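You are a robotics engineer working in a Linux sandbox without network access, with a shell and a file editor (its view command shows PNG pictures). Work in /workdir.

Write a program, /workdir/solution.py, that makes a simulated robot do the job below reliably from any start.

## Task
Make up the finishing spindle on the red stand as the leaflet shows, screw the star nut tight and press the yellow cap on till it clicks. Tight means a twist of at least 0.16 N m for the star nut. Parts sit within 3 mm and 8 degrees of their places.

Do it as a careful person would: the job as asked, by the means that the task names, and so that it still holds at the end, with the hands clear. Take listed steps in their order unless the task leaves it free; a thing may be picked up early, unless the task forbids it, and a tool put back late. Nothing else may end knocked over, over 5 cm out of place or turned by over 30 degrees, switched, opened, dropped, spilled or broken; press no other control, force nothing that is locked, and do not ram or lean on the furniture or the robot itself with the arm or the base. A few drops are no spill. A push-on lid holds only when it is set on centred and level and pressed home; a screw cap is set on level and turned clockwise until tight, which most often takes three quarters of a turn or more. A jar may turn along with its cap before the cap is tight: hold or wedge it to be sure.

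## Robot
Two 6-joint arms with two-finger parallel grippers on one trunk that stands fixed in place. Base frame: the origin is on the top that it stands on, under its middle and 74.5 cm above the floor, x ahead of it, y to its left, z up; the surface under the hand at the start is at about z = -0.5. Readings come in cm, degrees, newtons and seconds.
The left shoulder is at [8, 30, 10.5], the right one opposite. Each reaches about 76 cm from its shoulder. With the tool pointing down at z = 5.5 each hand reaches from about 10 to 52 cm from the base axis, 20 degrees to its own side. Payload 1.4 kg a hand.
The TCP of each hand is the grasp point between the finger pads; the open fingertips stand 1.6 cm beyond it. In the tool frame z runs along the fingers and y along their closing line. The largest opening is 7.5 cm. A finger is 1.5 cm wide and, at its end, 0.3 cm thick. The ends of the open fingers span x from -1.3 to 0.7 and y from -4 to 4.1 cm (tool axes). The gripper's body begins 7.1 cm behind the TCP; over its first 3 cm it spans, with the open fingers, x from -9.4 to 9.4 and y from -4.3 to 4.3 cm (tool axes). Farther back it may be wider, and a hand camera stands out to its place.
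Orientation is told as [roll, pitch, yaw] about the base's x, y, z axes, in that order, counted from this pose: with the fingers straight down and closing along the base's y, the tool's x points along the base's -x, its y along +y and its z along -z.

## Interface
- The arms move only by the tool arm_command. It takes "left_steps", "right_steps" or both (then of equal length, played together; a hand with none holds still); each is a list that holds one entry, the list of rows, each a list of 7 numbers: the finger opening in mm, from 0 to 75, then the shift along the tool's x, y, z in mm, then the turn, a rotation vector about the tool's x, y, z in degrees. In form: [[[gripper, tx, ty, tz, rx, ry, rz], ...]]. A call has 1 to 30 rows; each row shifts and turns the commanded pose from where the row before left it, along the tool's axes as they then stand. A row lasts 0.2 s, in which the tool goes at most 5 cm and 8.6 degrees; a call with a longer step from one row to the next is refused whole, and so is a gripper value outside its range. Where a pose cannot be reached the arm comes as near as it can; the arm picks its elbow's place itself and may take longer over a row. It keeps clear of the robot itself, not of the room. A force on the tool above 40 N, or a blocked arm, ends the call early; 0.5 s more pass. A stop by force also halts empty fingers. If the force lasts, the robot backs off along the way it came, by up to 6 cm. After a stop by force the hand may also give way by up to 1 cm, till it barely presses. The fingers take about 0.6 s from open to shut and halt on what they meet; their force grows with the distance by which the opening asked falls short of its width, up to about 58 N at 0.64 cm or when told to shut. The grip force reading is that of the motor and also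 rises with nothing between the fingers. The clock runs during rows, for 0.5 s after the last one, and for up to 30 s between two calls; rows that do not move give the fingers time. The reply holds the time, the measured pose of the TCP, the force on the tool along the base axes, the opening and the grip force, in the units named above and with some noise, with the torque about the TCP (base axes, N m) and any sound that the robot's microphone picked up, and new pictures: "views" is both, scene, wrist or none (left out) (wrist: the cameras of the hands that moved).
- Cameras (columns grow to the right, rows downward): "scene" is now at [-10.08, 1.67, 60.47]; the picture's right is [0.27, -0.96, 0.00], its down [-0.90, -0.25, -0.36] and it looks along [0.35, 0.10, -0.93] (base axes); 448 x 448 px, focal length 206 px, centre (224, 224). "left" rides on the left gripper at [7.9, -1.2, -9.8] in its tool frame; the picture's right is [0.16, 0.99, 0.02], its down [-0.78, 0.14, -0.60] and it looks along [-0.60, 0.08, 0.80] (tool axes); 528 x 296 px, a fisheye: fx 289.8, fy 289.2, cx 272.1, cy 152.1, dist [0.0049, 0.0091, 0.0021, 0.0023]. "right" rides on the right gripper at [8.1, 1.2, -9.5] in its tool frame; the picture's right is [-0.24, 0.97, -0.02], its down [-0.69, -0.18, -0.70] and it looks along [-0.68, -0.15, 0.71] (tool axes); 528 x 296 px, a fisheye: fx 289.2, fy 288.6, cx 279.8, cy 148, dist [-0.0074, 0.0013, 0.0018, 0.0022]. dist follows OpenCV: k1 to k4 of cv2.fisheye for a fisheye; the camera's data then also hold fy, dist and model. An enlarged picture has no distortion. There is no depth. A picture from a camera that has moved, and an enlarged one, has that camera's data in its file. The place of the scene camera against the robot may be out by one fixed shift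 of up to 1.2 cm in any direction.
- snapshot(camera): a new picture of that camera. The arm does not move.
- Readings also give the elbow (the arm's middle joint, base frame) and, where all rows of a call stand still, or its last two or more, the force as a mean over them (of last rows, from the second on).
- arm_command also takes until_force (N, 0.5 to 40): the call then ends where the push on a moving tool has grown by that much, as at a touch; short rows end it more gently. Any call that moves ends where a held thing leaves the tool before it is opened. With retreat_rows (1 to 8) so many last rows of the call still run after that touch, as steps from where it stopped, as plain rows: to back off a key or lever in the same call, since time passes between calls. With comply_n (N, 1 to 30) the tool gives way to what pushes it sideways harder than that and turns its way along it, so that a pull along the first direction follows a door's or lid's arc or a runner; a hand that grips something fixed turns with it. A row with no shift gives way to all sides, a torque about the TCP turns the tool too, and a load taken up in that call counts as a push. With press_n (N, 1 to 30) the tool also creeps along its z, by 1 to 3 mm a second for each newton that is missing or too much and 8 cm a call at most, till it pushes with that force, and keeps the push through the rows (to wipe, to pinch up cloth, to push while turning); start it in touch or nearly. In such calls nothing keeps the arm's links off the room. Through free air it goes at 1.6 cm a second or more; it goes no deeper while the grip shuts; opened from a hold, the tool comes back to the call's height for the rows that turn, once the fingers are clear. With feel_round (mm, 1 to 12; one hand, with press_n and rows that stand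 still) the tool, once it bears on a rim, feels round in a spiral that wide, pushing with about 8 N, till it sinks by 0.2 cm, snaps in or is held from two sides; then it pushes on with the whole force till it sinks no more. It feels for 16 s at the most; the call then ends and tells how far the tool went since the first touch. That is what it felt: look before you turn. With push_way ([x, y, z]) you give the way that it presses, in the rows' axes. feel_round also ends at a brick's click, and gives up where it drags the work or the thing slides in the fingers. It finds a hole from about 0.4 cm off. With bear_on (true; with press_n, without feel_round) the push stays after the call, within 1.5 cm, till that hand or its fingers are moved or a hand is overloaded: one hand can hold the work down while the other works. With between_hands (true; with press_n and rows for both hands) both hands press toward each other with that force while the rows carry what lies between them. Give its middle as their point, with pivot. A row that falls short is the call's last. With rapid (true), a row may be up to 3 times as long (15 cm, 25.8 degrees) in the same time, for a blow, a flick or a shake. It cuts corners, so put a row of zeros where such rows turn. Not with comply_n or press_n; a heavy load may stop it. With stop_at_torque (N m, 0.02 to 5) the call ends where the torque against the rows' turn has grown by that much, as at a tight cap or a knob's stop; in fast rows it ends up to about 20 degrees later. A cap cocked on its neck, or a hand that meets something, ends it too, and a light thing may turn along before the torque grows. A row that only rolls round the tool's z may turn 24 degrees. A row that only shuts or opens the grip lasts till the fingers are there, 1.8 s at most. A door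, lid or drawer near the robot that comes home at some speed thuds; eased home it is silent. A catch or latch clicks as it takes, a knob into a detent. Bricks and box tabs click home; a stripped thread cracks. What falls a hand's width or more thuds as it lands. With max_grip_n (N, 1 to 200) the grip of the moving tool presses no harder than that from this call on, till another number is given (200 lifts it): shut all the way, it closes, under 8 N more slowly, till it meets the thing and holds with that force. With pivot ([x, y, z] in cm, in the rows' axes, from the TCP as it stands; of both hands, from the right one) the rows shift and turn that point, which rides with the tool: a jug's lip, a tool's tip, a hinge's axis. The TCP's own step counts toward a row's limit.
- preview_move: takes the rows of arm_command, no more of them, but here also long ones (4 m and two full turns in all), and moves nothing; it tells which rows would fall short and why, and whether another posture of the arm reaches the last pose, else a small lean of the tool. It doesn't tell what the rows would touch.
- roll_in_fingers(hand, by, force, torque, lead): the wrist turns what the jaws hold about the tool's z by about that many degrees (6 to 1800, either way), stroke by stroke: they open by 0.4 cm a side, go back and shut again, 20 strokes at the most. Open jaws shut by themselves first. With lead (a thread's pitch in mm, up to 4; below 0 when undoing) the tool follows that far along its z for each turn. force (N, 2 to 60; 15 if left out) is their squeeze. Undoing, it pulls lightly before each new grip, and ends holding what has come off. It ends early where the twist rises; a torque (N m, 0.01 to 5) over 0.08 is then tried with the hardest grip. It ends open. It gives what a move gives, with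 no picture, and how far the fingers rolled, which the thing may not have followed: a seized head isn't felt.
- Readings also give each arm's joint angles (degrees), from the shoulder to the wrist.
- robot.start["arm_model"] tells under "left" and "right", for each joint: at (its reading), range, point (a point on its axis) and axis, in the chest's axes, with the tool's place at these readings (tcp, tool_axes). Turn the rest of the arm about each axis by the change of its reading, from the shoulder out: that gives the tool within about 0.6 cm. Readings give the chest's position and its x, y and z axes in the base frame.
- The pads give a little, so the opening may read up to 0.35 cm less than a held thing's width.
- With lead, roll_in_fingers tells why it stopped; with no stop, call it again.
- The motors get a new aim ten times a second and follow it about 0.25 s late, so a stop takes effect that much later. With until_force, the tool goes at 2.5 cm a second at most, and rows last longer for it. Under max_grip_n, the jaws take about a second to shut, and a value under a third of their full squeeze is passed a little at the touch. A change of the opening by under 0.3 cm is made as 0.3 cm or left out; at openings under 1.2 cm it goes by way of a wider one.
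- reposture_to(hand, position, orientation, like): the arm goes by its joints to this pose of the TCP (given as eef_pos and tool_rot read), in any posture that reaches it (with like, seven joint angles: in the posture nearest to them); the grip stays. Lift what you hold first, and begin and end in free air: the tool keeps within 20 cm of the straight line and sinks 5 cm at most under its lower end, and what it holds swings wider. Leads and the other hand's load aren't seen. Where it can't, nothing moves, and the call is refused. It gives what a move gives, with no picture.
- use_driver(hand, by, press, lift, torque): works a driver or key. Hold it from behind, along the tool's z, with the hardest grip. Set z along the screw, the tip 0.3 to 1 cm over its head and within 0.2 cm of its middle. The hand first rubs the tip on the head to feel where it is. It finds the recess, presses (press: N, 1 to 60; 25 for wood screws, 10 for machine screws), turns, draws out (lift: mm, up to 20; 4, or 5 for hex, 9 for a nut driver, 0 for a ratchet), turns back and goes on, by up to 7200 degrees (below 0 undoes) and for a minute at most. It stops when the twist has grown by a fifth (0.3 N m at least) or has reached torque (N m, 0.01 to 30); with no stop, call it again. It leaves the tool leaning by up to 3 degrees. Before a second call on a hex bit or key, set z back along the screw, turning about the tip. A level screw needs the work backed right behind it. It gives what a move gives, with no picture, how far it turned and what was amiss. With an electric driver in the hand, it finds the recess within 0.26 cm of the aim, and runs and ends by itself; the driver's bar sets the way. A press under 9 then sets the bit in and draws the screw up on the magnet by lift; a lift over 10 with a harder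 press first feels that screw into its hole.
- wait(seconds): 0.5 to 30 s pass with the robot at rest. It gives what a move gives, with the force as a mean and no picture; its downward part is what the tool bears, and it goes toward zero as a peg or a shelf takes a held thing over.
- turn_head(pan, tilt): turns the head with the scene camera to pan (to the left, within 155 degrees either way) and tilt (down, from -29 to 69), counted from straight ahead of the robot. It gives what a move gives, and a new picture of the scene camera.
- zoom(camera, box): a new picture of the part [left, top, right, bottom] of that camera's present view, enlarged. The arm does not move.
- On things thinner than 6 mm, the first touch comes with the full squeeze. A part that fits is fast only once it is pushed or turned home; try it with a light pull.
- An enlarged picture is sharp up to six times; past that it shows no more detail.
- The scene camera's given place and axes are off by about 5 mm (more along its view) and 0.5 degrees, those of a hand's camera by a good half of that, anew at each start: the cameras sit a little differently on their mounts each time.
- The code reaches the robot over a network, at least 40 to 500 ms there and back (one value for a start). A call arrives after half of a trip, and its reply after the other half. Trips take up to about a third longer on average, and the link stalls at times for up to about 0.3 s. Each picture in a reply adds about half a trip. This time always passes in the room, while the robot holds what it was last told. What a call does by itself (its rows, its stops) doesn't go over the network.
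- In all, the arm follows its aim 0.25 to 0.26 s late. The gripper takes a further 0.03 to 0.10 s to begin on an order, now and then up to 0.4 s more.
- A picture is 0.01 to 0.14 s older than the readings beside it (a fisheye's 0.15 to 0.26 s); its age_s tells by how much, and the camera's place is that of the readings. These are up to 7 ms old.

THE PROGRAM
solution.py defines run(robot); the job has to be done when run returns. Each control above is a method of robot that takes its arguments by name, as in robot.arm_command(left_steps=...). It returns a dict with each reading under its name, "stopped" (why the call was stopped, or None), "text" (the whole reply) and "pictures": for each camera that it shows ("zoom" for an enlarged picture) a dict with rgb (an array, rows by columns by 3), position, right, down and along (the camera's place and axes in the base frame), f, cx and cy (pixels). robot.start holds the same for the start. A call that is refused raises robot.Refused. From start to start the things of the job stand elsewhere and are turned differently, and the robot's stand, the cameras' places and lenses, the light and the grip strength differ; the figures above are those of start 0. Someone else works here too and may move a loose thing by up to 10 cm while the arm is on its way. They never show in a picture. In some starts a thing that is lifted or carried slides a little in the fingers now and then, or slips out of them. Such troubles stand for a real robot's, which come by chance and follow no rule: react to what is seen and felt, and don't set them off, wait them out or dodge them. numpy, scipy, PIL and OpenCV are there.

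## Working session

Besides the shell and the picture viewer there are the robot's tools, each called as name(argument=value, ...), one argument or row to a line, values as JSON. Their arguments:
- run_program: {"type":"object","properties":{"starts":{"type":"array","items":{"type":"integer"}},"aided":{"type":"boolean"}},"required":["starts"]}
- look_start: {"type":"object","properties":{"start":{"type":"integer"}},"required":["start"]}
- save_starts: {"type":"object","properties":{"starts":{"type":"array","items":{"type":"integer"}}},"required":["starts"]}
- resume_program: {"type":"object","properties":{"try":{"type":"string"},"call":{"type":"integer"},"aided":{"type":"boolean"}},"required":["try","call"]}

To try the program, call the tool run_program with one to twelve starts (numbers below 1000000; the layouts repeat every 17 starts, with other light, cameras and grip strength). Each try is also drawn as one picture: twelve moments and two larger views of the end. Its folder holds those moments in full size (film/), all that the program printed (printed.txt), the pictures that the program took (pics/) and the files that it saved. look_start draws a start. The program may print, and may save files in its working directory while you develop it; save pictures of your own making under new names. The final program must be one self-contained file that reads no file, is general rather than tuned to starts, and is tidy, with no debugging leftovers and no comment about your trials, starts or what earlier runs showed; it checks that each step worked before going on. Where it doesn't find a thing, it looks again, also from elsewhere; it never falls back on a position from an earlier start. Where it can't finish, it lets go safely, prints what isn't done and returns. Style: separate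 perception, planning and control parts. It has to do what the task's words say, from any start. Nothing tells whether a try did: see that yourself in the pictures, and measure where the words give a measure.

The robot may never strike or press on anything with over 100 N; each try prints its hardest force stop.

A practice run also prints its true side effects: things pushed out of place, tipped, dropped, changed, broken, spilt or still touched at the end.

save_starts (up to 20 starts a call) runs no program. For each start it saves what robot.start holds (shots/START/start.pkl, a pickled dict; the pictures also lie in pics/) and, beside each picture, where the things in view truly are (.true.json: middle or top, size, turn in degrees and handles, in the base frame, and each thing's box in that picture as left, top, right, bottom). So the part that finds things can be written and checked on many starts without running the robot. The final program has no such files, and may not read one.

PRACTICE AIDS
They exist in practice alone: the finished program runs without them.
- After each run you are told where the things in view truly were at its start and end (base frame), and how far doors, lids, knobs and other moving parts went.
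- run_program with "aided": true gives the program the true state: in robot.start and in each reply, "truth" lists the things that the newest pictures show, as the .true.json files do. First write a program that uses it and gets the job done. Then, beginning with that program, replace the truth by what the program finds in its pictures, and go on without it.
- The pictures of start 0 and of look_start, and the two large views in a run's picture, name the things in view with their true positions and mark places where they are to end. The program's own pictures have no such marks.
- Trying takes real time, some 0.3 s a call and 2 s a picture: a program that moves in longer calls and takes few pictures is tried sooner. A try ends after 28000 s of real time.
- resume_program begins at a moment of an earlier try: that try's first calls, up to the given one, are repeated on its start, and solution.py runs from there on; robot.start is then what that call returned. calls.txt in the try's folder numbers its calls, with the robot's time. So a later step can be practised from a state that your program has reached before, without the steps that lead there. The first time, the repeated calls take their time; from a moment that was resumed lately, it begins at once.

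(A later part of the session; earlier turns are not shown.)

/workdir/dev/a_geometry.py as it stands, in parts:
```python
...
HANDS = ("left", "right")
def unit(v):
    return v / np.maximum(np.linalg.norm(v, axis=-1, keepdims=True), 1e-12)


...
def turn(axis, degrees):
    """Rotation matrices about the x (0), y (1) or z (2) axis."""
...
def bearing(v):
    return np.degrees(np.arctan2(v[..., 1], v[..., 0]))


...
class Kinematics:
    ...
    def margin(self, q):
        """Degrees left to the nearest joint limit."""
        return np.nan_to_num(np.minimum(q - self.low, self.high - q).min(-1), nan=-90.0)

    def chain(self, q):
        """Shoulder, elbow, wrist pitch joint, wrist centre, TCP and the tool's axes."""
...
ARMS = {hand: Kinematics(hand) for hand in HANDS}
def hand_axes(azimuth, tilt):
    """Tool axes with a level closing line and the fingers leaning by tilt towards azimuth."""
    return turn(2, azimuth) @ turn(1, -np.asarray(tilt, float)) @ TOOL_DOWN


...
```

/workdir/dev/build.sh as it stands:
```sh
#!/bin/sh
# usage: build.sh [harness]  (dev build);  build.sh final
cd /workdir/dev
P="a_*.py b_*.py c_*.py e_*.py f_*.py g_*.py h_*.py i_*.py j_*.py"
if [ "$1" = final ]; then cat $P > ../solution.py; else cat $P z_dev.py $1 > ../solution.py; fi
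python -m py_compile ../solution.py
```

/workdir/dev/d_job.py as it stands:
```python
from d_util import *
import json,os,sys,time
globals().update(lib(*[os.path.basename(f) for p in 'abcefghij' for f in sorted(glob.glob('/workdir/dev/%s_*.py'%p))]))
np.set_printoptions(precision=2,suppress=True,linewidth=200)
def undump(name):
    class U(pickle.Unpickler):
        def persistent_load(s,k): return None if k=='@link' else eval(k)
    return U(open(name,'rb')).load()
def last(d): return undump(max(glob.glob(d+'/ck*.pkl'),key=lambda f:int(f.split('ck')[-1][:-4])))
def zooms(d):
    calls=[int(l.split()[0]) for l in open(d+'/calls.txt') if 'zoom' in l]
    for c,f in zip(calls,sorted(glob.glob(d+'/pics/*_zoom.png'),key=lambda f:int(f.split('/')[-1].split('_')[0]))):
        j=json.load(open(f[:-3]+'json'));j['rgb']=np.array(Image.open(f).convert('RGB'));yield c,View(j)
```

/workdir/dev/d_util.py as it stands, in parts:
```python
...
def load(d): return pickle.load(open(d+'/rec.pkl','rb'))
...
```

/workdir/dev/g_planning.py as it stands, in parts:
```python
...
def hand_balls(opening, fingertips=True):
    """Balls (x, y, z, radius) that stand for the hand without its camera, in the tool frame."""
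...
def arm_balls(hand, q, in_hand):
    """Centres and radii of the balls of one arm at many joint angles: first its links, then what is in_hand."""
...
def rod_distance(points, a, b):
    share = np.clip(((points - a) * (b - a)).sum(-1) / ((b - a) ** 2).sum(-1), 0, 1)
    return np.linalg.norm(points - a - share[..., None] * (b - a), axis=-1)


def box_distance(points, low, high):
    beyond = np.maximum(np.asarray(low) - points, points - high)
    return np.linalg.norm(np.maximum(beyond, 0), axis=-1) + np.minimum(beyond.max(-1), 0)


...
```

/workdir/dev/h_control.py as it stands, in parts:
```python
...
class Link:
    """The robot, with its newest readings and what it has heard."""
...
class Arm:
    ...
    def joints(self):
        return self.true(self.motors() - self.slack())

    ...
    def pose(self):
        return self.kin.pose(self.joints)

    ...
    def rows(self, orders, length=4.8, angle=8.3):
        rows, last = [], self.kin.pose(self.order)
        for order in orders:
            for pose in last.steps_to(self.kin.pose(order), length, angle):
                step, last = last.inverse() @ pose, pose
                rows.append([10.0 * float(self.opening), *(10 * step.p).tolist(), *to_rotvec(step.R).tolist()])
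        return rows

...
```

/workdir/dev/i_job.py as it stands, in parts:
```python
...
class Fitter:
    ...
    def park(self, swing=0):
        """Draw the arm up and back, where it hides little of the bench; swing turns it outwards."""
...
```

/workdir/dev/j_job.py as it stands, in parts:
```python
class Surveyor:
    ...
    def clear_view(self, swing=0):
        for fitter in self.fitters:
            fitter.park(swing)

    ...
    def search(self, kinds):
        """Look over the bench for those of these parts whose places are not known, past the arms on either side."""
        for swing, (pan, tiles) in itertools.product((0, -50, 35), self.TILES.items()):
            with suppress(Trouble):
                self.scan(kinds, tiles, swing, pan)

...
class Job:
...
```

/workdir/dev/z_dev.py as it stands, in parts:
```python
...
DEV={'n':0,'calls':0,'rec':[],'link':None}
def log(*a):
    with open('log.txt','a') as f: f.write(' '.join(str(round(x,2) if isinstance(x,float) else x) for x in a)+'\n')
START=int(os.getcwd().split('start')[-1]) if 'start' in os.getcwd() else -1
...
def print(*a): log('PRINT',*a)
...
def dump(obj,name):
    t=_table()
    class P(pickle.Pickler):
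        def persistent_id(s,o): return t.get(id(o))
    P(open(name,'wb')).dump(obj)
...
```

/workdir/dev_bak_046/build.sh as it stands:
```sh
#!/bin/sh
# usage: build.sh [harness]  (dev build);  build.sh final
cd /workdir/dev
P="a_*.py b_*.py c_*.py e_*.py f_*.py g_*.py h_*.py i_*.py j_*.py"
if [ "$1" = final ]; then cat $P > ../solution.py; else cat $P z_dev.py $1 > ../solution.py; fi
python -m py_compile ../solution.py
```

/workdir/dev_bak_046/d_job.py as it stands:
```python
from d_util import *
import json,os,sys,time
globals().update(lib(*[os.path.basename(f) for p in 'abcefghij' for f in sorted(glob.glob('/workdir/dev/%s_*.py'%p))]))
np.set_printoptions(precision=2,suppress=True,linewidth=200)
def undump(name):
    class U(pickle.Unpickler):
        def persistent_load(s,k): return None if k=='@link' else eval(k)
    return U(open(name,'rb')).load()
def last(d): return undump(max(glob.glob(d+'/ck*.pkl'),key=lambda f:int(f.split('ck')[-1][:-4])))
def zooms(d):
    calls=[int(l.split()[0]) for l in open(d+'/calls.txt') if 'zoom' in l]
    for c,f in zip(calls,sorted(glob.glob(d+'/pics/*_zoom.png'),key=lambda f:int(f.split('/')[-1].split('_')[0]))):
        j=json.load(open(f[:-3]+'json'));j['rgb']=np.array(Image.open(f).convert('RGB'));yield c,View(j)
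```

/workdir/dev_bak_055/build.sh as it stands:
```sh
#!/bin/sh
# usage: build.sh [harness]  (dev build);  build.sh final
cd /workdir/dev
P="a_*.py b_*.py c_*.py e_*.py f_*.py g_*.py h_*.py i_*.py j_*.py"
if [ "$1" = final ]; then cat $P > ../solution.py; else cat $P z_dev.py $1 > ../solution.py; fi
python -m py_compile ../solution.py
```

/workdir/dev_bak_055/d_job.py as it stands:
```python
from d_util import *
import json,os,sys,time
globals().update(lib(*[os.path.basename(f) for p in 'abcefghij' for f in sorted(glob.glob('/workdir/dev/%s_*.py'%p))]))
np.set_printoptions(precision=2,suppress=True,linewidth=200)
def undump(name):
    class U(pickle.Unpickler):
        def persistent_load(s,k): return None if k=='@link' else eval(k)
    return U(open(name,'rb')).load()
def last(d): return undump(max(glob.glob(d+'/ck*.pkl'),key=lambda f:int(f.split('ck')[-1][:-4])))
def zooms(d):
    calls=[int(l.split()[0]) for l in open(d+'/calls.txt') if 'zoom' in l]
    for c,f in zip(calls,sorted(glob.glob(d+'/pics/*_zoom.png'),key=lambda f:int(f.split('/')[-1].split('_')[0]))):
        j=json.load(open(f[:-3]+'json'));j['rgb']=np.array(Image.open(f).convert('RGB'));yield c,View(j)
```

```bash
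cd /workdir && python ls.py runs/059_* | cut -c1-420; grep -n "===== long" runs/059_start581/log.txt; sed -n '/===== long/,$p' runs/059_start581/log.txt | grep -v "sight\|cal \[" | cut -c1-200 | head -60
```

```text
#570 |fla123 L6 h0.4 |sco202 R3 [the scouring drum is not where it was seen.] hNone R4 h0.1 |sho304 L7 h0.1 |bri376 L3 h0.4 |lon447 L5 h0.4 |cal504 R1 h0.2 |fla573 p1 L13 mvR6 [the left arm : out of reach.] hNone p1 L18 mvR7 h0.1 |sta685 L0 h1.3 T0.08 T0.71 h0.3 |thr1195 L5 h0.9 (668 snap) h0.7 DONE
#572 mvR5 |fla110 L5 h0.2 |sco180 R5 h0.1 |sho246 L14 h0.3 |bri310 L3 h0.4 |lon374 L2 h0.3 |cal427 R3 h0.1 |fla486 R7 h0.1 |sta536 R2 h1.4 T0.03 T0.59 h0.2 |thr1104 R1 h0.8 (636 snap) h0.5 DONE
#573 |fla126 L5 h0.4 |sco208 R4 h0.2 |sho278 R3 h0.2 |bri348 L2 h0.4 |lon417 L3 h0.4 |cal478 R1 h0.2 |fla543 R1 h0.1 |sta597 p4 R20 p9 mvL19 h1.1 T0.06 T0.69 h0.3 |thr1099 L1 h0.9 (614 snap) h0.8 DONE
#574 |fla108 R15 p9 h0.4 |sco180 R17 mvR0 set_down L5 h0.1 |sho288 L5 h0.2 |bri349 L4 h0.4 |lon412 L3 h0.2 |cal463 p1 R9 [the calico mop does not go over the spindle's tip.] set_down hNone L3 h0.1 |fla633 p3 R3 h0.1 |sta682 R2 h1.4 T0.07 T0.63 h0.2 |thr1188 R6 h0.8 (774 snap) h0.8 DONE
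#575 |fla108 L5 [the flange is not where it was seen.] hNone R11 h0.4 |sco189 L3 h0.1 |sho254 L3 h0.3 |bri316 L3 h0.4 |lon387 L2 h0.3 |cal441 R1 h0.2 |fla500 hand2 L0 h0.1 |sta557 L1 h1.2 T0.09 T0.7 h0.2 |thr1042 L3 h1.0 (667 snap) h0.9 DONE
#576 |fla133 R6 h0.4 |sco208 p5 L12 h0.1 |sho299 R3 h0.3 |bri367 L4 h0.4 |lon443 p1 R17 mvR7 h0.3 |cal512 R1 h0.2 |fla582 R3 h0.1 |sta640 L0 h1.5 T0.07 T0.78 h0.3 |thr1271 L1 h0.9 (666 snap) h0.8 DONE
#577 |fla111 R9 p2 h0.5 |sco178 R9 h0.0 |sho236 L11 h0.5 |bri301 L8 h0.3 |lon363 R5 h0.2 |cal412 R3 h0.2 |fla469 R0 h-0.1 |sta518 R0 h1.0 T0.1 T0.65 h-0.0 |thr970 R1 h0.8 (603 snap) h0.5 DONE
#578 mvL6 set_down |fla138 L7 h0.3 |sco218 p1 L12 h0.2 |sho299 L3 h-0.0 |bri368 L5 h0.4 |lon437 L3 h0.2 |cal493 L6 [SLIP] h0.2 |fla571 L1 h0.1 |sta628 L7 h1.4 T0.06 T0.75 h0.3 |thr1208 L1 h0.8 (647 snap) h0.6 DONE
#579 |fla103 L5 h0.5 |sco170 L3 h0.1 |sho239 p1 R5 (183 thud stopped) [SLIP] hNone R4 h0.2 |bri343 R2 [the bristle wheel is not where it was seen.] hNone R3 h0.4 |lon426 L3 h0.3 |cal484 L9 h0.2 |fla541 R0 h0.1 |sta585 L0 h1.2 T0.04 T0.78 h0.2 |thr1042 L1 h0.8 (682 snap) h0.7 DONE
#580 |fla128 R16 h0.3 |sco209 R17 h0.0 |sho290 R13 p3 h-0.1 |bri356 R10 h0.3 |lon428 R4 h0.3 |cal491 R6 h0.2 |fla572 p1 R13 mvL1 h-0.0 |sta638 R5 h1.3 T0.08 T0.53 h0.0 |thr1204 R5 h0.6 (649 snap) h0.5 DONE
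#581 |fla117 R6 h0.4 |sco192 R5 h0.1 |sho262 L4 h-0.1 |bri323 L7 h0.4 |lon393 R3 [the right arm : out of reach.] set_down set_down [The spindle is not made up: the right arm cannot be drawn back; still to be fitted: long spacer,calico mop,f]
#582 mvR0 set_down |fla152 R15 h0.3 |sco210 R17 h0.1 |sho275 R10 h0.0 |bri334 R14 h0.4 |lon402 R4 h0.1 |cal450 R11 h0.2 |fla502 R3 h0.1 |sta550 R3 [the star nut is not where it was seen.] hNone R4 h1.3 T0.06 T0.55 h0.3 |thr1007 R4 h0.8 (654 snap) h0.7 DONE
272:===== long spacer t393
===== long spacer t393
CHECKPOINT 231
   close_up long spacer [24.8  27.29 -0.1 ] yaw 60 like 0.91
   best_pick True 3.3 right [24.8  27.29 -0.1 ] tilt 42.0 az 51.83
   best_pick False
  r grip #234 t397 [ 31.56 -34.52  35.79] miss [-0.25  0.01  0.55] g 4.98 lag [-0.35 -0.36  0.8  -1.32 -0.69 -0.79] --+---
  r swing #238 t410 [20.83 22.94  8.86] miss [-0.43  0.14  0.34] g 4.98 lag [-0.    1.63 -1.69 -1.29  0.94  0.63] ++--++
  r move #240 t412 [23.34 26.45  3.52] miss [-0.35 -0.31 -0.38] g 4.98 lag [-0.56  1.98 -0.07 -1.22  1.21 -0.94] -++-+-
  r move #242 t414 [23.63 26.85  2.84] miss [0.1  0.13 0.2 ] g 4.98 lag [-0.01  1.76  0.7  -1.58  0.98  0.76] +++-++
  r settle #246 t419 [23.56 26.72  2.64] miss [0.03 0.01 0.01] g 4.98 lag [ 0.3  -1.1   0.12 -1.15 -0.66  0.73] +-+--+
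  r move #247 t420 [23.52 27.02  1.97] miss [-0.01  0.31  0.14] g 4.98 lag [ 0.22  1.29  1.15 -1.39 -0.66  0.7 ] +++--+
  r grip #248 t422 [23.49 26.98  1.79] miss [-0.04  0.27 -0.04] g 3.12 lag [ 0.21  1.27  0.83 -1.13 -0.63  0.66] +++--+
  r move #249 t423 [23.57 26.44  3.3 ] miss [ 0.04 -0.27 -1.53] g 3.12 lag [ 0.41 -2.31 -1.98  1.88 -0.63  0.77] +--+0+
    held tilt 41.9 twist 0.0 tip [-0.03 -0.    0.39] roll -0.3
    < 254 arm_command right hand out of reach, approached as far as the arm can: row 5 (row 5: the arm would meet the other arm; short by 0.6 cm and 0.0 degrees)
PRINT Setback: the right arm did not finish a move: out of reach.
    < 257 arm_command right hand out of reach, approached as far as the arm can: row 2 (row 2: the arm would meet the other arm; short by 0.4 cm and 0.0 degrees)
   set_down long spacer [14.   -1.   -0.18]
    < 259 arm_command right hand out of reach, approached as far as the arm can: row 1 (row 1: the arm would meet the other arm; short by 0.9 cm and 1.0 degrees)
   set_down long spacer [14.   -1.   -0.18]
    < 261 arm_command right hand out of reach, approached as far as the arm can: row 1 (row 1: the arm would meet the other arm; short by 0.9 cm and 1.0 degrees)
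    < 262 arm_command right hand out of reach, approached as far as the arm can: row 1 (row 1: the arm would meet the other arm; short by 2.1 cm and 3.0 degrees)
  r grip #263 t442 [23.61 26.4   8.59] miss [0.   0.   0.01] g 5.02 lag [ 0.   -0.01  0.03 -0.03  0.    0.  ] 000000
    < 264 arm_command right hand out of reach, approached as far as the arm can: row 1 (row 1: the arm would meet the other arm; short by 1.0 cm and 1.0 degrees)
    < 265 arm_command right hand out of reach, approached as far as the arm can: row 1 (row 1: the arm would meet the other arm; short by 1.0 cm and 1.0 degrees)
    < 266 arm_command right hand out of reach, approached as far as the arm can: row 1 (row 1: the arm would meet the other arm; short by 0.9 cm and 1.0 degrees)
    < 267 arm_command right hand out of reach, approached as far as the arm can: row 1 (row 1: the arm would meet the other arm; short by 0.9 cm and 1.0 degrees)
CHECKPOINT 267
PRINT The spindle is not made up: the right arm cannot be drawn back; still to be fitted: long spacer, calico mop, flange, star nut, thread cap.
```

```bash
cd /workdir && sed -n '250,267p' runs/059_start581/calls.txt | cut -c1-260; ls runs/059_start581/film | head -20; grep -h "meet the other\|own \|itself" runs/0[345]*/log.txt | sed 's/.*(row [0-9]*: //; s/; short.*//' | cut -c1-80 | sort | uniq -c | sort -rn | head; sed -n '/^class Kin/,$p' dev/a_geometry.py | head -90
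```

```text
250 423.6 s zoom
251 424.5 s preview_move
252 424.9 s preview_move
253 425.9 s reposture_to
254 427.9 s arm_command
255 428.8 s reposture_to
256 429.7 s reposture_to
257 430.8 s arm_command
258 431.6 s zoom
259 435.1 s arm_command
260 435.8 s zoom
261 439.4 s arm_command
262 440.7 s arm_command
263 442.0 s arm_command
264 443.4 s arm_command
265 445.0 s arm_command
266 446.7 s arm_command
267 448.3 s arm_command
00_0s.png
01_24s.png
02_48s.png
03_71s.png
04_96s.png
05_125s.png
06_149s.png
07_186s.png
08_235s.png
09_293s.png
10_363s.png
11_449s.png
     77 the arm would meet the other arm
      3    set_down short spacer [  6.   -13.     0.07]
      2    set_down scouring drum [14.    3.   -0.03]
      2    set_down long spacer [14.   -1.   -0.18]
      2    set_down long spacer [14.   -1.    0.44]
      2    set_down bristle wheel [50.   41.   -0.68]
      1    set_down thread cap [34.   29.   -0.25]
      1    set_down thread cap [34.   25.   -0.53]
      1    set_down thread cap [18.   21.    0.04]
      1    set_down thread cap [18.   17.    0.63]
class Kinematics:
    """One arm in closed form. Joints: swing, shoulder, elbow, wrist pitch, wrist yaw, roll."""

    SHOULDER_OUT, SHOULDER_UP = 2.0, 10.5
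    UPPER, FORE, FORE_KINK, WRIST = 26.4, 25.224, 13.76, 7.4
    TCP_FROM_WRIST = np.array([4.4, 0.0, 16.63])

    def __init__(self, hand):
        self.side = 1 if hand == "left" else -1
        self.base = np.array([6.0, 30.0 * self.side, 0.0])
        swing = (-173, 148) if hand == "left" else (-148, 173)
        self.low = np.array([swing[0], -88, 18, -88, -88, -118.0])
        self.high = np.array([swing[1], 118, 175, 88, 88, 118.0])

    def joints(self, p, R):
        """Joint angles for tool poses; NaN where the wrist is out of reach."""
        wrist = p - R @ self.TCP_FROM_WRIST - self.base
        swing = bearing(wrist)
        m = turn(2, -swing) @ R
        pitch = np.arctan2(m[..., 0, 2], m[..., 2, 2])
        yaw = np.degrees(np.arcsin(np.clip(-m[..., 1, 2], -1, 1)))
        roll = np.degrees(np.arctan2(m[..., 1, 0], m[..., 1, 1]))
        out = np.hypot(wrist[..., 0], wrist[..., 1]) - self.SHOULDER_OUT - self.WRIST * np.sin(pitch)
        up = wrist[..., 2] - self.SHOULDER_UP - self.WRIST * np.cos(pitch)
        cosine = (out ** 2 + up ** 2 - self.UPPER ** 2 - self.FORE ** 2) / (2 * self.UPPER * self.FORE)
        bend = np.arccos(np.where(np.abs(cosine) <= 1, cosine, np.nan))
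        shoulder = np.degrees(
            np.arctan2(out, up) - np.arctan2(self.FORE * np.sin(bend), self.UPPER + self.FORE * np.cos(bend)))
        elbow = np.degrees(bend) + self.FORE_KINK
        return np.stack([swing, shoulder, elbow, wrap(np.degrees(pitch) - shoulder - elbow), yaw, roll], -1)

    def along(self, poses):
        return self.joints(np.array([pose.p for pose in poses]), np.array([pose.R for pose in poses]))

    def margin(self, q):
        """Degrees left to the nearest joint limit."""
        return np.nan_to_num(np.minimum(q - self.low, self.high - q).min(-1), nan=-90.0)

    def chain(self, q):
        """Shoulder, elbow, wrist pitch joint, wrist centre, TCP and the tool's axes."""
        out = heading(q[..., 0])

        def link(degrees):
            a = np.radians(degrees)[..., None]
            return out * np.sin(a) + UP * np.cos(a)

        pitch = q[..., 1] + q[..., 2] + q[..., 3]
        shoulder = self.base + self.SHOULDER_OUT * out + self.SHOULDER_UP * UP
        elbow = shoulder + self.UPPER * link(q[..., 1])
        knuckle = elbow + self.FORE * link(q[..., 1] + q[..., 2] - self.FORE_KINK)
        wrist = knuckle + self.WRIST * link(pitch)
        R = turn(2, q[..., 0]) @ turn(1, pitch) @ turn(0, q[..., 4]) @ turn(2, q[..., 5])
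        return shoulder, elbow, knuckle, wrist, wrist + R @ self.TCP_FROM_WRIST, R

    def pose(self, q):
        return Pose(*self.chain(q)[4:])

    def torques(self, q, point, force, moment=(0.0, 0.0, 0.0)):
        """Joint torques (N m) with which the hand exerts a force at a point, and a moment."""
        shoulder, elbow, knuckle, wrist, _, R = self.chain(q)
        across = heading(q[0] + 90)
        axes = np.array([UP, across, across, across, unit(np.cross(across, R[:, 2])), R[:, 2]])
        levers = (point - np.array([self.base, shoulder, elbow, knuckle, wrist, wrist])) / 100
        return (axes * (np.cross(levers, force) + moment)).sum(1)


ARMS = {hand: Kinematics(hand) for hand in HANDS}


def hand_axes(azimuth, tilt):
    """Tool axes with a level closing line and the fingers leaning by tilt towards azimuth."""
    return turn(2, azimuth) @ turn(1, -np.asarray(tilt, float)) @ TOOL_DOWN


class View:
    """A picture with its camera."""

    def __init__(self, picture):
        self.rgb = picture["rgb"]
        axes = np.column_stack([picture["right"], picture["down"], picture["along"]])
        u, _, vt = np.linalg.svd(axes)
        self.pose = Pose(np.array(picture["position"], float), u @ vt)
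        self.f = np.array([picture["f"], picture.get("fy", picture["f"])], float)
        self.centre = np.array([picture["cx"], picture["cy"]], float) - 0.5
        self.dist = picture["dist"] if picture.get("model") == "fisheye" else None
        self.size = np.array(self.rgb.shape[1::-1])

    def seen_from(self, pose):
        view = copy.copy(self)
        view.pose = pose
```

View /workdir/runs/059_start581/film.png

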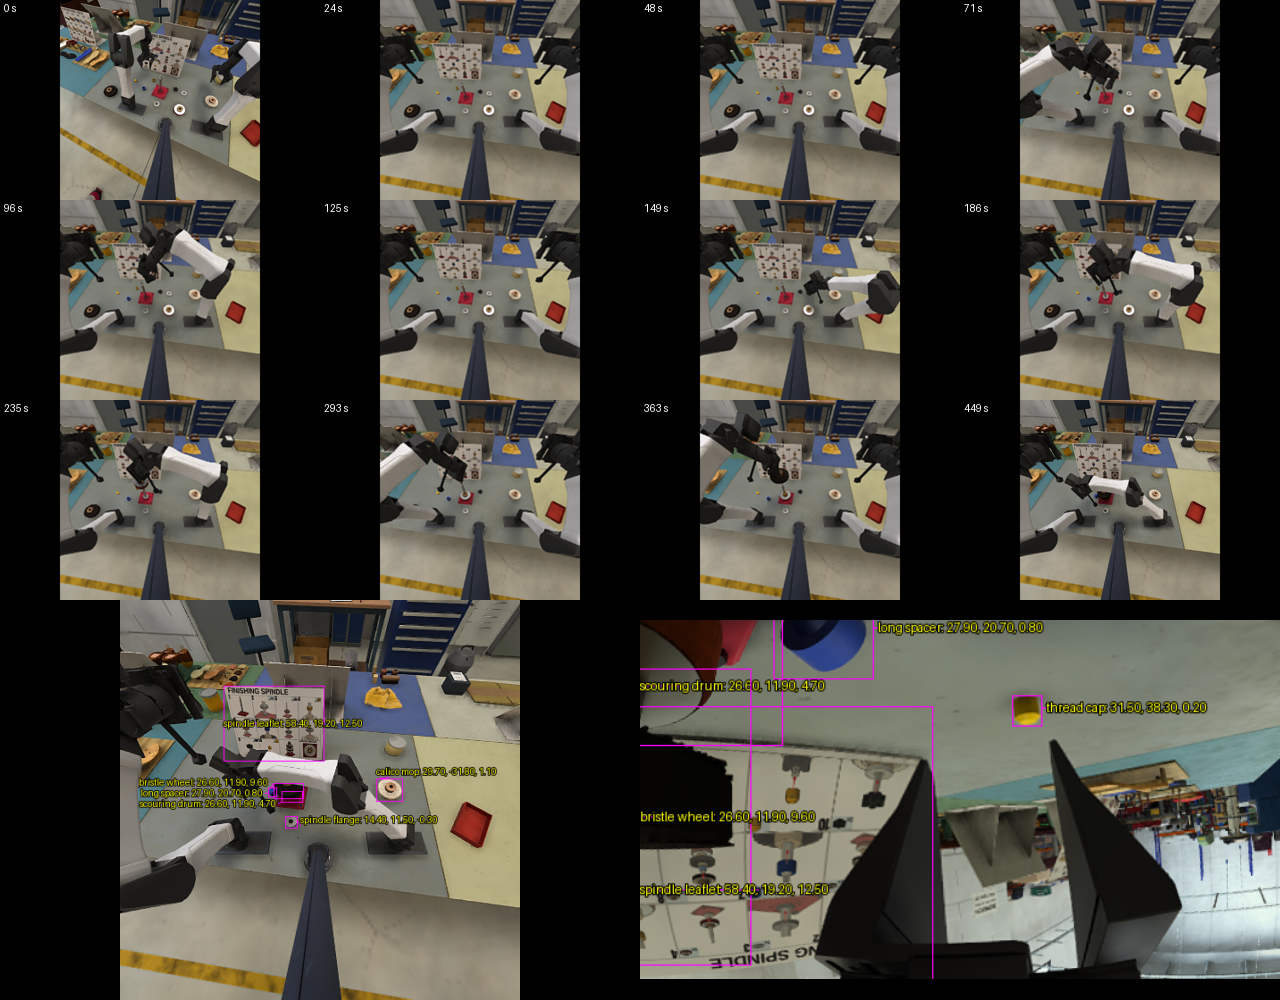

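```bash
cd /workdir && cat > dev/x13.py <<'EOF'
import re
def run(robot):
    link=Link(robot);DEV['link']=link
    try:
        j=Job(robot);rng=np.random.default_rng(START);out=[]
        for swing,who in [(0,1),(0,0),(-50,1),(35,1)]:
            j.surveyor.clear_view();j.fitters[1-who].park(swing)
            a=j.fitters[who].arm;o=j.fitters[1-who].arm;s=-a.kin.side
            def first(path):
                t=robot.preview_move(**{a.hand+'_steps':[a.rows(path,1e3,1e3)]})['text']
                m=re.search(r'\(row (\d+): ([^;)]*)',t)
                if 'short' in t and not m: log(t)
                return (int(m[1])-1,m[2]) if m else (None,None)
            n=0
            while n<(220 if swing==0 and who else 90):
                p=rng.uniform([0,5,2],[50,45,50])*[1,s,1] if swing>=0 else rng.uniform([0,-15,2],[50,35,50])*[1,s,1]
                q=a.kin.joints(p,hand_axes(bearing(p-a.kin.base)+rng.uniform(-70,70),rng.uniform(0,70)))
                if not a.kin.margin(q)>3: continue
                n+=1
                via=a.order.copy()
                if rng.random()<0.7: via=q.copy();via[0]-=s*rng.uniform(30,60)
                path=np.vstack([np.linspace(a.order,via,6)[1:],np.linspace(via,q,13)[1:]])
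                try:
                    i,why=first(path)
                    if i is None: out.append((a.hand,o.order.copy(),q,None));continue
                    if i==0: continue
                    path=np.vstack([path[:i],np.linspace(path[i-1],path[i],13)[1:]]);k,why=first(path)
                    if k: out.append((a.hand,o.order.copy(),path[k],why));out.append((a.hand,o.order.copy(),path[k-1],None))
                except robot.Refused as r: log(r)
        pickle.dump(out,open('probe.pkl','wb'))
    except Exception: log(traceback.format_exc())
EOF
dev/build.sh x13.py; grep -h "preview_move.*meet the other" runs/05*/log.txt | head -3 | cut -c1-400
```

```text
    < 115 preview_move left hand would fall short: row 16, 17, 18, 19, 20, 22, 23, 24, 25 (row 16: the arm would meet the other arm; short by 1.1 cm and 1.0 degrees; no clear posture reaches the last pose from here; it does with the tool turned by [-12.0, 19.0, -20.0] degrees about the base axes)
    < 116 preview_move left hand would fall short: row 16, 17, 18, 19, 20, 22, 23, 24, 25 (row 16: the arm would meet the other arm; short by 0.4 cm and 0.0 degrees; no clear posture reaches the last pose from here; it does with the tool turned by [-12.0, 20.0, -18.0] degrees about the base axes)
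    < 117 preview_move left hand would fall short: row 16, 17, 18, 19, 20, 22, 23, 24, 25 (row 16: the arm would meet the other arm; short by 1.2 cm and 1.0 degrees; no clear posture reaches the last pose from here; it does with the tool turned by [-11.0, 18.0, -21.0] degrees about the base axes)
```

run_program(
  starts=[581],
  aided=true,
)

```text
start 581: the program ran to its end; ended at 154 s after 606 calls; force stops 0; side effects: none; picture: runs/060_start581/film.png
truly, at the start (base frame, cm): spindle flange middle [14.4, 11.5, -0.3], turned -82.0 degrees; scouring drum middle [14.7, -7.6, 1.1], turned -62.0 degrees; short spacer middle [37.2, 21.5, -0.1], turned -72.0 degrees; bristle wheel middle [14.1, 54.7, 1.1], turned -75.0 degrees; long spacer middle [25.3, 27.2, 0.3], turned -38.0 degrees; calico mop middle [29.7, -31.8, 1.1], turned -121.0 degrees; spindle flange middle [31.2, -8.8, -0.3], turned -137.0 degrees; star nut middle [32.8, -0.8, 0.2], turned 54.0 degrees; thread cap middle [31.5, 38.3, 0.2], turned 164.0 degrees; spindle leaflet middle [58.4, 19.2, 12.5], turned -93.0 degrees; burnishing wax tin middle [55.2, -39.5, 2.2], turned -132.0 degrees; oddments tray middle [13.5, -62.0, 0.4], turned -129.0 degrees
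truly, at the end (base frame, cm): spindle flange middle [14.4, 11.5, -0.3], turned -82.0 degrees; scouring drum middle [14.7, -7.6, 1.1], turned -62.0 degrees; short spacer middle [37.2, 21.5, -0.1], turned -72.0 degrees; bristle wheel middle [14.1, 54.7, 1.1], turned -75.0 degrees; long spacer middle [25.3, 27.2, 0.3], turned -38.0 degrees; calico mop middle [29.7, -31.8, 1.1], turned -121.0 degrees; spindle flange middle [31.2, -8.8, -0.3], turned -137.0 degrees; star nut middle [32.8, -0.8, 0.2], turned 54.0 degrees; thread cap middle [31.5, 38.3, 0.2], turned 164.0 degrees; burnishing wax tin middle [55.2, -39.5, 2.2], turned -132.0 degrees
```

```bash
cd /workdir && ls runs/060_start581 | head; tail -12 runs/060_start581/log.txt | cut -c1-300
```

```text
calls.txt
film
film.png
log.txt
pics
printed.txt
probe.pkl
s001.jpg
s002.jpg
solution.py
    sight 1 #2 off [0.1  0.08 0.  ] lean [0.45 0.04] yaw -6.9 (-48.9) sup 0.73
  l swing #6 t11 [31.72 34.67 35.39] miss [-0.27  0.09  0.1 ] g 7.49 lag [ 0.08 -0.55  1.14 -1.59 -1.13  0.61] +-+--+
  r swing #8 t18 [ 31.73 -34.67  35.31] miss [-0.26 -0.09  0.02] g 7.49 lag [-0.02 -0.38  0.77 -1.3   1.2  -0.7 ] --+-+-
    sight 2 #9 off [0.1  0.08 0.  ] lean [0.46 0.04] yaw -6.9 (-48.9) sup 0.75
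  l swing #13 t98 [26.43 12.61 34.78] miss [ 0.21 -0.42 -0.5 ] g 7.49 lag [ 0.07  0.24  0.69 -1.2  -0.53  0.19] -++-0-
  l swing #15 t126 [31.94 34.35 35.24] miss [-0.05 -0.23 -0.04] g 7.49 lag [ 0.48 -0.32 -1.29  1.29  0.74  0.54] +--+++
  l swing #17 t131 [24.52 48.82 35.55] miss [-0.14  0.16  0.27] g 7.49 lag [ 0.51  0.3  -1.11 -0.91 -0.54 -0.57] ++----
```

```bash
cd /workdir/dev && cat > d_o1.py <<'EOF'
from d_job import *
import collections
D=pickle.load(open('../runs/060_start581/probe.pkl','rb'))
import builtins;P=builtins.print
P(collections.Counter((d[0],round(d[1][0]),d[3]) for d in D))
def segs(h,q):
    s,e,k,w,t,R=ARMS[h].chain(q)
    b=t+R@[0,0,-16.6];c=t+R@[8,0,-9.7]
    return dict(up=(s,e),fo=(e,k),wr=(k,w),wt=(w,t),ax=(b,t),cam=(c,c+1e-3))
def sd(a,b):
    pts=np.linspace(a[0],a[1],15);return rod_distance(pts,*b).min()
for h,qo,q,why in [d for d in D if d[3] and 'other arm' in d[3]][:45]:
    A=segs(h,q);B=segs(HANDS[h=='left'],qo)
    ds=sorted((round(sd(A[i],B[k]),1),i+'-'+k) for i in A for k in B)
    P(h[0],round(qo[0]),ARMS[h].pose(q).p.round(),*['%s %.1f'%(n,d) for d,n in ds[:4]],'| ax-ax %.1f'%sd(A['ax'],B['ax']),'wt-wt %.1f'%sd(A['wt'],B['wt']))
EOF
python d_o1.py
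```

```text
Counter({('right', 11, None): 219, ('left', -11, None): 90, ('right', 46, None): 89, ('right', -41, None): 88, ('right', 11, "the arm would meet the robot's body"): 19, ('right', -41, 'the arm would meet the other arm'): 18, ('right', 46, 'the arm would meet the other arm'): 16, ('right', 11, 'the arm would meet the other arm'): 14, ('left', -11, 'the arm would meet the other arm'): 11, ('right', 46, "the arm would meet the robot's body"): 9, ('right', -41, "the arm would meet the robot's body"): 5, ('left', -11, "the arm would meet the robot's body"): 3})
r 11 [14. 28. 15.] ax-up 8.1 wt-up 8.1 wt-cam 12.7 wr-cam 14.0 | ax-ax 19.6 wt-wt 18.1
r 11 [18. 29.  6.] wt-up 10.3 ax-up 10.5 wr-cam 14.8 wt-cam 14.8 | ax-ax 25.0 wt-wt 22.9
r 11 [16. 34. 11.] ax-up 9.0 wt-up 9.0 wt-cam 13.2 wr-cam 13.4 | ax-ax 22.6 wt-wt 19.5
r 11 [13. 27. 16.] ax-up 8.1 wt-up 8.1 cam-up 14.0 wt-cam 16.8 | ax-ax 24.0 wt-wt 25.7
r 11 [ 6. 28. 22.] ax-up 6.4 wt-up 6.4 wt-cam 14.7 wt-ax 15.1 | ax-ax 17.6 wt-wt 17.8
r 11 [16. 26. 11.] ax-up 9.5 wt-up 9.5 cam-up 13.9 wr-up 15.2 | ax-ax 27.9 wt-wt 28.2
r 11 [18. 37. 10.] cam-up 7.3 ax-up 7.4 wt-up 8.9 wr-up 11.2 | ax-ax 24.8 wt-wt 23.9
r 11 [15. 25.  8.] ax-up 9.0 wt-up 9.0 cam-up 19.2 wr-up 20.7 | ax-ax 31.8 wt-wt 32.3
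r 11 [17. 28.  9.] ax-up 9.3 wt-up 9.3 wr-cam 14.8 wt-cam 14.8 | ax-ax 23.7 wt-wt 22.0
r 11 [13. 18.  7.] wt-up 13.4 ax-up 14.0 wr-cam 16.7 wr-up 16.8 | ax-ax 24.4 wt-wt 24.0
r 11 [18. 29.  6.] wt-up 10.2 ax-up 10.4 wr-cam 16.8 wt-cam 16.8 | ax-ax 26.9 wt-wt 24.7
r 11 [ 7. 22. 12.] ax-up 7.6 wt-up 7.6 wr-up 18.2 wr-fo 19.1 | ax-ax 24.4 wt-wt 23.9
r 11 [ 7. 20. 20.] ax-up 10.9 wt-up 10.9 wt-fo 15.4 wr-fo 16.1 | ax-ax 25.3 wt-wt 28.1
r 11 [10. 26. 18.] ax-up 7.3 wt-up 7.3 cam-up 14.9 wr-up 17.5 | ax-ax 23.6 wt-wt 26.6
l -11 [  4. -26.  18.] ax-up 4.3 wt-up 4.3 cam-up 15.3 wt-fo 17.6 | ax-ax 24.1 wt-wt 25.1
l -11 [  5. -20.   8.] wt-up 11.3 ax-up 11.4 wr-up 13.2 wr-fo 15.8 | ax-ax 30.8 wt-wt 29.8
l -11 [ 18. -25.   2.] wt-up 11.4 ax-up 12.0 wr-up 14.7 cam-up 17.2 | ax-ax 29.1 wt-wt 27.8
l -11 [ 29. -24.  11.] wr-cam 13.5 wt-cam 13.5 cam-up 13.8 ax-cam 16.2 | ax-ax 21.5 wt-wt 20.1
l -11 [  2. -19.  15.] ax-up 10.2 wt-up 10.2 wt-fo 16.4 wr-fo 17.0 | ax-ax 30.5 wt-wt 30.7
l -11 [  7. -34.  21.] ax-up 7.6 wt-up 7.7 cam-up 10.2 wt-fo 12.4 | ax-ax 17.5 wt-wt 17.7
l -11 [ 18. -35.   5.] wt-up 11.0 ax-up 11.3 wr-up 15.3 cam-up 16.0 | ax-ax 27.4 wt-wt 24.5
l -11 [ 16. -28.  13.] ax-up 9.0 wt-up 9.0 wt-cam 15.8 cam-up 16.9 | ax-ax 24.4 wt-wt 23.2
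l -11 [ 13. -32.  17.] ax-up 8.0 wt-up 8.0 cam-up 11.3 wt-cam 13.9 | ax-ax 21.0 wt-wt 21.6
l -11 [ 14. -25.  14.] ax-up 8.6 wt-up 8.6 cam-up 14.4 wr-up 15.7 | ax-ax 26.3 wt-wt 27.3
l -11 [  9. -24.  11.] ax-up 6.7 wt-up 6.7 wr-up 17.7 wr-cam 18.2 | ax-ax 23.8 wt-wt 23.3
r -41 [22. 10. 15.] wr-ax 11.5 wr-wt 11.5 wt-ax 11.5 wt-wt 11.5 | ax-ax 15.0 wt-wt 11.5
r -41 [36. 14. 22.] wt-ax 5.7 wt-wt 5.7 wr-ax 6.2 wr-wt 6.2 | ax-ax 8.1 wt-wt 5.7
r -41 [39. 11. 16.] wr-ax 7.3 wr-wt 7.3 wt-ax 7.4 wt-wt 7.4 | ax-ax 10.1 wt-wt 7.4
r -41 [32. 10. 19.] wt-ax 7.8 wt-wt 7.8 wr-ax 8.2 wr-wt 8.2 | ax-ax 10.5 wt-wt 7.8
r -41 [24.  7. 22.] wt-ax 9.6 wt-wt 9.6 ax-ax 11.8 ax-wt 11.8 | ax-ax 11.8 wt-wt 9.6
r -41 [26.  3. 16.] wr-ax 10.6 wr-wt 10.6 wt-ax 10.6 wt-wt 10.6 | ax-ax 13.6 wt-wt 10.6
r -41 [40.  8. 18.] wr-ax 10.9 wr-wt 10.9 wt-ax 10.9 wt-wt 10.9 | ax-ax 14.1 wt-wt 10.9
r -41 [44.  8. 16.] wr-ax 6.9 wr-wt 6.9 fo-ax 7.5 fo-wt 7.5 | ax-ax 9.9 wt-wt 8.2
r -41 [29. 23. 20.] wr-ax 6.9 wr-wt 6.9 wt-ax 7.2 wt-wt 7.2 | ax-ax 10.7 wt-wt 7.2
r -41 [33. -1. 29.] wt-ax 12.7 wt-wt 12.7 ax-ax 12.9 ax-wt 12.9 | ax-ax 12.9 wt-wt 12.7
r -41 [33. 19. 19.] wr-ax 5.6 wr-wt 5.6 wt-ax 5.6 wt-wt 5.6 | ax-ax 9.1 wt-wt 5.6
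r -41 [24. 10. 24.] wt-ax 6.2 wt-wt 6.2 ax-ax 8.3 ax-wt 8.3 | ax-ax 8.3 wt-wt 6.2
r -41 [31. 15. 17.] wr-ax 4.9 wr-wt 4.9 wt-ax 4.9 wt-wt 4.9 | ax-ax 8.4 wt-wt 4.9
r -41 [16. 14. 30.] ax-cam 6.0 wt-cam 6.0 wt-ax 7.1 wt-wt 7.4 | ax-ax 7.7 wt-wt 7.4
r -41 [34.  1. 15.] wr-ax 13.7 wr-wt 13.7 wt-ax 13.7 wt-wt 13.7 | ax-ax 16.3 wt-wt 13.7
r -41 [33.  4. 14.] wr-ax 11.8 wr-wt 11.8 wt-ax 11.8 wt-wt 11.8 | ax-ax 14.8 wt-wt 11.8
r -41 [23.  9. 27.] wt-ax 8.3 wt-wt 8.3 ax-ax 9.1 ax-wt 9.1 | ax-ax 9.1 wt-wt 8.3
r -41 [30.  1. 23.] wt-ax 12.3 wt-wt 12.3 ax-ax 13.1 ax-wt 13.1 | ax-ax 13.1 wt-wt 12.3
r 46 [17. 26. 16.] ax-up 7.9 wr-up 9.3 wt-up 9.3 cam-up 9.7 | ax-ax 26.0 wt-wt 26.7
r 46 [16. 34. 14.] cam-up 8.2 ax-up 8.4 wt-up 9.4 wr-up 10.4 | ax-ax 25.0 wt-wt 25.1
```

```bash
cd /workdir/dev && cat > d_o2.py <<'EOF'
from d_job import *
D=pickle.load(open('../runs/060_start581/probe.pkl','rb'))
import builtins;P=builtins.print
H=hand_balls(7.5)
def old(h,qo,q):
    c,r=arm_balls(h,q,H);c,r=c[3:],r[3:]
    s,e,_,w,t,R=ARMS[HANDS[h=='left']].chain(qo)
    return [round((rod_distance(c,a,b)-rad-r).min(),1) for a,b,rad in [(s,e,5),(e,w,8),(w,t,9),(w,t+R@[9,0,-11],4)]]
def new(h,qo,q):
    c,r=arm_balls(h,q,H);c2,r2=arm_balls(HANDS[h=='left'],qo,H)
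    d=np.linalg.norm(c[:,None]-c2,axis=-1)-r[:,None]-r2;i,k=np.unravel_index(d.argmin(),d.shape);return round(d.min(),1),int(i),int(k)
def box(h,q):
    c,r=arm_balls(h,q,H);b=ARMS[HANDS[h=='left']].base
    return round((box_distance(c-b,[-2.3,-9.8,-5],[2.3,9.8,5.6])-r).min(),1)
B=[d for d in D if d[3] and 'other arm' in d[3]]
qo=B[0][1]
B.append(('right',qo,ARMS['right'].joints(np.array([23.6,26.4,9.2]),hand_axes(51.8,42)),'x'))
for h,qo,q,why in B:
    o=old(h,qo,q)
    if min(o)>-1: P(h[0],round(qo[0]),ARMS[h].pose(q).p.round(),*o,'new',*new(h,qo,q),'box',box(h,q),q.round())
P('new at boundary',np.sort([new(*d[:3])[0] for d in B]))
P('new free',np.sort([new(*d[:3])[0] for d in D if not d[3]])[:60])
EOF
python d_o2.py
```

```text
r 11 [14. 28. 15.] -0.8 3.7 5.1 -0.2 new -0.4 16 0 box 8.5 [ 79.  50.  34.  55. -15. -17.]
r 11 [18. 29.  6.] -0.8 7.8 8.9 6.1 new -0.8 14 0 box 4.9 [77. 51. 52. 35. -8. -9.]
r 11 [16. 34. 11.] -0.7 9.7 6.5 2.4 new -0.7 16 0 box 5.9 [ 71.  63.  30.  36. -48. -32.]
r 11 [13. 27. 16.] -0.9 3.2 8.8 5.0 new -0.1 16 0 box 6.3 [88. 26. 88.  2. 19.  9.]
r 11 [16. 26. 11.] -0.5 7.4 12.3 7.0 new -0.5 11 0 box 2.8 [87. 31. 87.  6. 33. 20.]
r 11 [18. 37. 10.] -0.2 6.2 8.6 3.3 new -0.2 27 0 box 1.0 [84. 54. 53.  8. 17.  8.]
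r 11 [15. 25.  8.] 0.1 11.6 14.8 10.8 new 0.1 16 0 box 2.7 [ 80.  26. 108. -21.  -3.  -1.]
r 11 [17. 28.  9.] -0.6 6.5 8.3 4.4 new -0.6 12 0 box 4.6 [79. 46. 54. 39. -5. -6.]
r 11 [13. 18.  7.] -0.1 3.6 6.4 7.6 new 0.1 15 0 box 1.0 [81. 54. 38. 77.  1.  6.]
r 11 [18. 29.  6.] -0.9 10.1 11.6 6.8 new -0.9 14 0 box 4.6 [ 77.  44.  67.  21. -10.  -9.]
r 11 [ 7. 22. 12.] 0.3 4.3 10.3 8.4 new 0.3 33 0 box 5.2 [ 85.  35.  65.  46. -20. -27.]
r 11 [ 7. 20. 20.] 1.2 -0.5 11.5 12.8 new 2.2 15 6 box 13.2 [100.  26.  66.  51.  44.  44.]
l -11 [ 18. -25.   2.] 0.6 9.2 12.6 10.2 new 0.6 31 0 box 2.8 [-80.  46.  68.  30. -12. -16.]
l -11 [ 29. -24.  11.] 5.3 6.0 5.9 4.9 new 5.3 51 0 box 7.1 [-75.  56.  33.  59. -39. -45.]
l -11 [  2. -19.  15.] -0.6 0.3 14.9 13.4 new 1.1 32 4 box 8.6 [-100.   23.   77.   40.  -20.  -22.]
l -11 [ 18. -35.   5.] 0.5 11.9 11.5 7.6 new 0.5 31 0 box 4.9 [-75.  57.  54.  12.  19.  12.]
l -11 [ 16. -28.  13.] -0.7 7.5 7.9 3.3 new -0.7 33 0 box 6.9 [-78.  35.  74.  17.   8.   6.]
l -11 [ 13. -32.  17.] -0.7 1.3 5.4 -0.3 new 0.3 28 1 box 6.8 [-85.  35.  69.  12.  -5.  -2.]
l -11 [ 14. -25.  14.] -0.8 5.6 11.3 7.1 new -0.8 33 0 box 5.2 [-90.  28.  85.  11. -33. -20.]
l -11 [  9. -24.  11.] -0.5 5.5 9.1 7.6 new 0.1 16 0 box 4.1 [-83.  39.  60.  47.  20.  28.]
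r -41 [33. -1. 29.] 26.2 10.1 -0.8 13.2 new 4.8 27 33 box 27.4 [66.  6. 78. 57. 62. 48.]
r -41 [34.  1. 15.] 23.7 14.8 0.7 13.8 new 5.4 10 33 box 22.4 [59.  8. 99. 38. 41. 43.]
r 46 [16. 34. 14.] -0.0 0.7 10.1 4.1 new 0.5 13 0 box 3.5 [85. 49. 53. 19. 19. 11.]
r 46 [ 8. 14. 28.] 3.9 0.9 16.0 20.6 new 2.2 14 6 box 22.2 [88.  2. 81. 41.  3.  2.]
r 46 [20. 30.  7.] 0.9 2.9 11.9 9.7 new 0.9 13 0 box 1.5 [81. 64. 26. 52. 22. 26.]
r 46 [20. 31.  6.] 0.6 5.5 14.8 10.0 new 0.6 13 0 box 2.8 [80. 52. 53. 29. 11. 10.]
r 46 [14. 18. 19.] 2.9 1.8 13.7 14.2 new 3.7 10 6 box 12.7 [90. 16. 85. 32. 36. 29.]
r 46 [16. 11. 21.] 6.7 3.6 16.8 19.1 new 5.4 10 6 box 16.8 [91. 19. 71. 70. 51. 65.]
r 46 [18. 32.  2.] -0.1 12.8 19.0 14.3 new -0.1 15 0 box 4.5 [ 73.  54.  62.  15. -30. -24.]
r 46 [ 7. 11. 18.] 1.6 0.9 18.2 19.6 new 2.8 15 4 box 12.7 [91. 21. 67. 70. 11. 26.]
r 46 [13. 19. 12.] 1.5 -0.2 18.1 14.4 new 2.3 10 5 box 5.6 [92. 28. 81. 39. 43. 47.]
r 11 [24. 26.  9.] 4.8 7.2 7.6 5.4 new 4.8 13 0 box 7.1 [76. 49. 49. 42. 16. 18.]
new at boundary [-2.1 -1.4 -1.4 -1.3 -1.2 -0.9 -0.9 -0.8 -0.8 -0.7 -0.7 -0.6 -0.6 -0.5 -0.4 -0.2 -0.2 -0.1 -0.1 -0.1  0.  -0.  -0.   0.   0.1  0.1  0.1  0.1  0.1  0.2  0.2  0.3  0.3  0.4  0.5  0.5  0.6  0.6  0.7
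  0.7  0.7  0.9  0.9  1.1  1.4  2.2  2.2  2.2  2.3  2.8  3.4  3.4  3.7  3.8  4.7  4.8  4.8  5.3  5.4  5.4]
new free [-3.  -2.  -1.4 -1.4 -1.1 -0.8 -0.7 -0.6 -0.6 -0.5 -0.5 -0.5 -0.4 -0.3 -0.3 -0.3 -0.3 -0.2  0.  -0.  -0.   0.1  0.1  0.1  0.2  0.2  0.2  0.2  0.2  0.2  0.2  0.3  0.3  0.3  0.3  0.3  0.4  0.4  0.4
  0.5  0.6  0.6  0.6  0.6  0.7  0.7  0.7  0.8  0.8  0.9  1.   1.   1.   1.   1.   1.1  1.1  1.1  1.1  1.2]
```

```bash
cd /workdir/dev && cat >> d_o2.py <<'EOF'
P()
for h,qo,q,why in B:
    if new(h,qo,q)[0]>1.0:
        s,e,k,w,t,R=ARMS[h].chain(q);F=turn(2,q[0])@turn(1,q[1]+q[2]+q[3])
        c2,r2=arm_balls(HANDS[h=='left'],qo,H);d=np.linalg.norm(c2-w,axis=1)-r2;i=d.argmin()
        v=unit(c2[i]-w)*d[i]
        P(h[0],new(h,qo,q),'nearest to wrist',i,'%.1f'%d[i],'link',(v@F).round(1),'tool',(v@R).round(1),q[4:].round())
EOF
python d_o2.py | sed -n '/^$/,$p'; cd ..; python - <<'EOF'
import cv2
a=cv2.imread('runs/059_start581/film/11_449s.png');print(a.shape)
cv2.imwrite('pics/a.png',cv2.resize(a[40:300,0:330],None,fx=2.6,fy=2.6,interpolation=cv2.INTER_CUBIC))
EOF
```

```text
r (np.float64(2.2), 15, 6) nearest to wrist 6 9.1 link [-7.7 -0.1  4.8] tool [-3.2  7.7  3.6] [44. 44.]
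l (np.float64(5.3), 51, 0) nearest to wrist 51 9.9 link [-9.5 -2.2  1.6] tool [-4.8 -8.7 -0.1] [-39. -45.]
l (np.float64(1.1), 32, 4) nearest to wrist 6 10.2 link [-9.1 -0.2  4.5] tool [-7.8 -5.1  4.2] [-20. -22.]
r (np.float64(3.4), 10, 33) nearest to wrist 33 7.4 link [-6.6  3.3 -1.4] tool [-6.8 -2.9  0.9] [-37. -51.]
r (np.float64(2.2), 10, 33) nearest to wrist 33 6.2 link [-5.4  3.1  0.2] tool [-2.6  5.6 -0.5] [12. 35.]
r (np.float64(3.4), 10, 33) nearest to wrist 33 7.4 link [-6.6  3.5  0.5] tool [-5.3  4.9 -1.8] [39. 18.]
r (np.float64(4.8), 27, 33) nearest to wrist 31 9.0 link [-7.4  1.4  4.9] tool [-1.2  8.9  1. ] [62. 48.]
r (np.float64(5.4), 10, 33) nearest to wrist 33 9.4 link [-8.9  3.2  0.4] tool [-4.8  8.  -1.8] [41. 43.]
r (np.float64(3.8), 10, 33) nearest to wrist 33 7.8 link [-7.   3.3 -1.1] tool [-4.3  6.  -2.6] [28. 35.]
r (np.float64(4.7), 23, 33) nearest to wrist 31 8.8 link [-8.4  2.3  1.4] tool [-1.8  8.6 -0.6] [44. 60.]
r (np.float64(2.2), 14, 6) nearest to wrist 6 15.9 link [-4.1  6.4 14. ] tool [-3.9  7.1 13.7] [3. 2.]
r (np.float64(3.7), 10, 6) nearest to wrist 6 7.7 link [-5.7  3.5  3.9] tool [-2.5  7.2  1.1] [36. 29.]
r (np.float64(5.4), 10, 6) nearest to wrist 6 9.4 link [-8.2  3.6  2.8] tool [ 0.6  9.3 -1. ] [51. 65.]
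r (np.float64(2.8), 15, 4) nearest to wrist 6 8.6 link [-7.2  3.5  3. ] tool [-4.7  6.8  2.3] [11. 26.]
r (np.float64(1.4), 35, 5) nearest to wrist 6 9.0 link [-7.8  3.7  2.6] tool [-7.6 -3.3  3.5] [-16. -44.]
r (np.float64(2.3), 10, 5) nearest to wrist 5 6.3 link [-4.4  4.4 -0.6] tool [-0.9  5.1 -3.5] [43. 47.]
r (np.float64(4.8), 13, 0) nearest to wrist 51 10.6 link [-10.2   1.7   2.5] tool [-8.9  5.4  1.9] [16. 18.]
(400, 640, 3)
```

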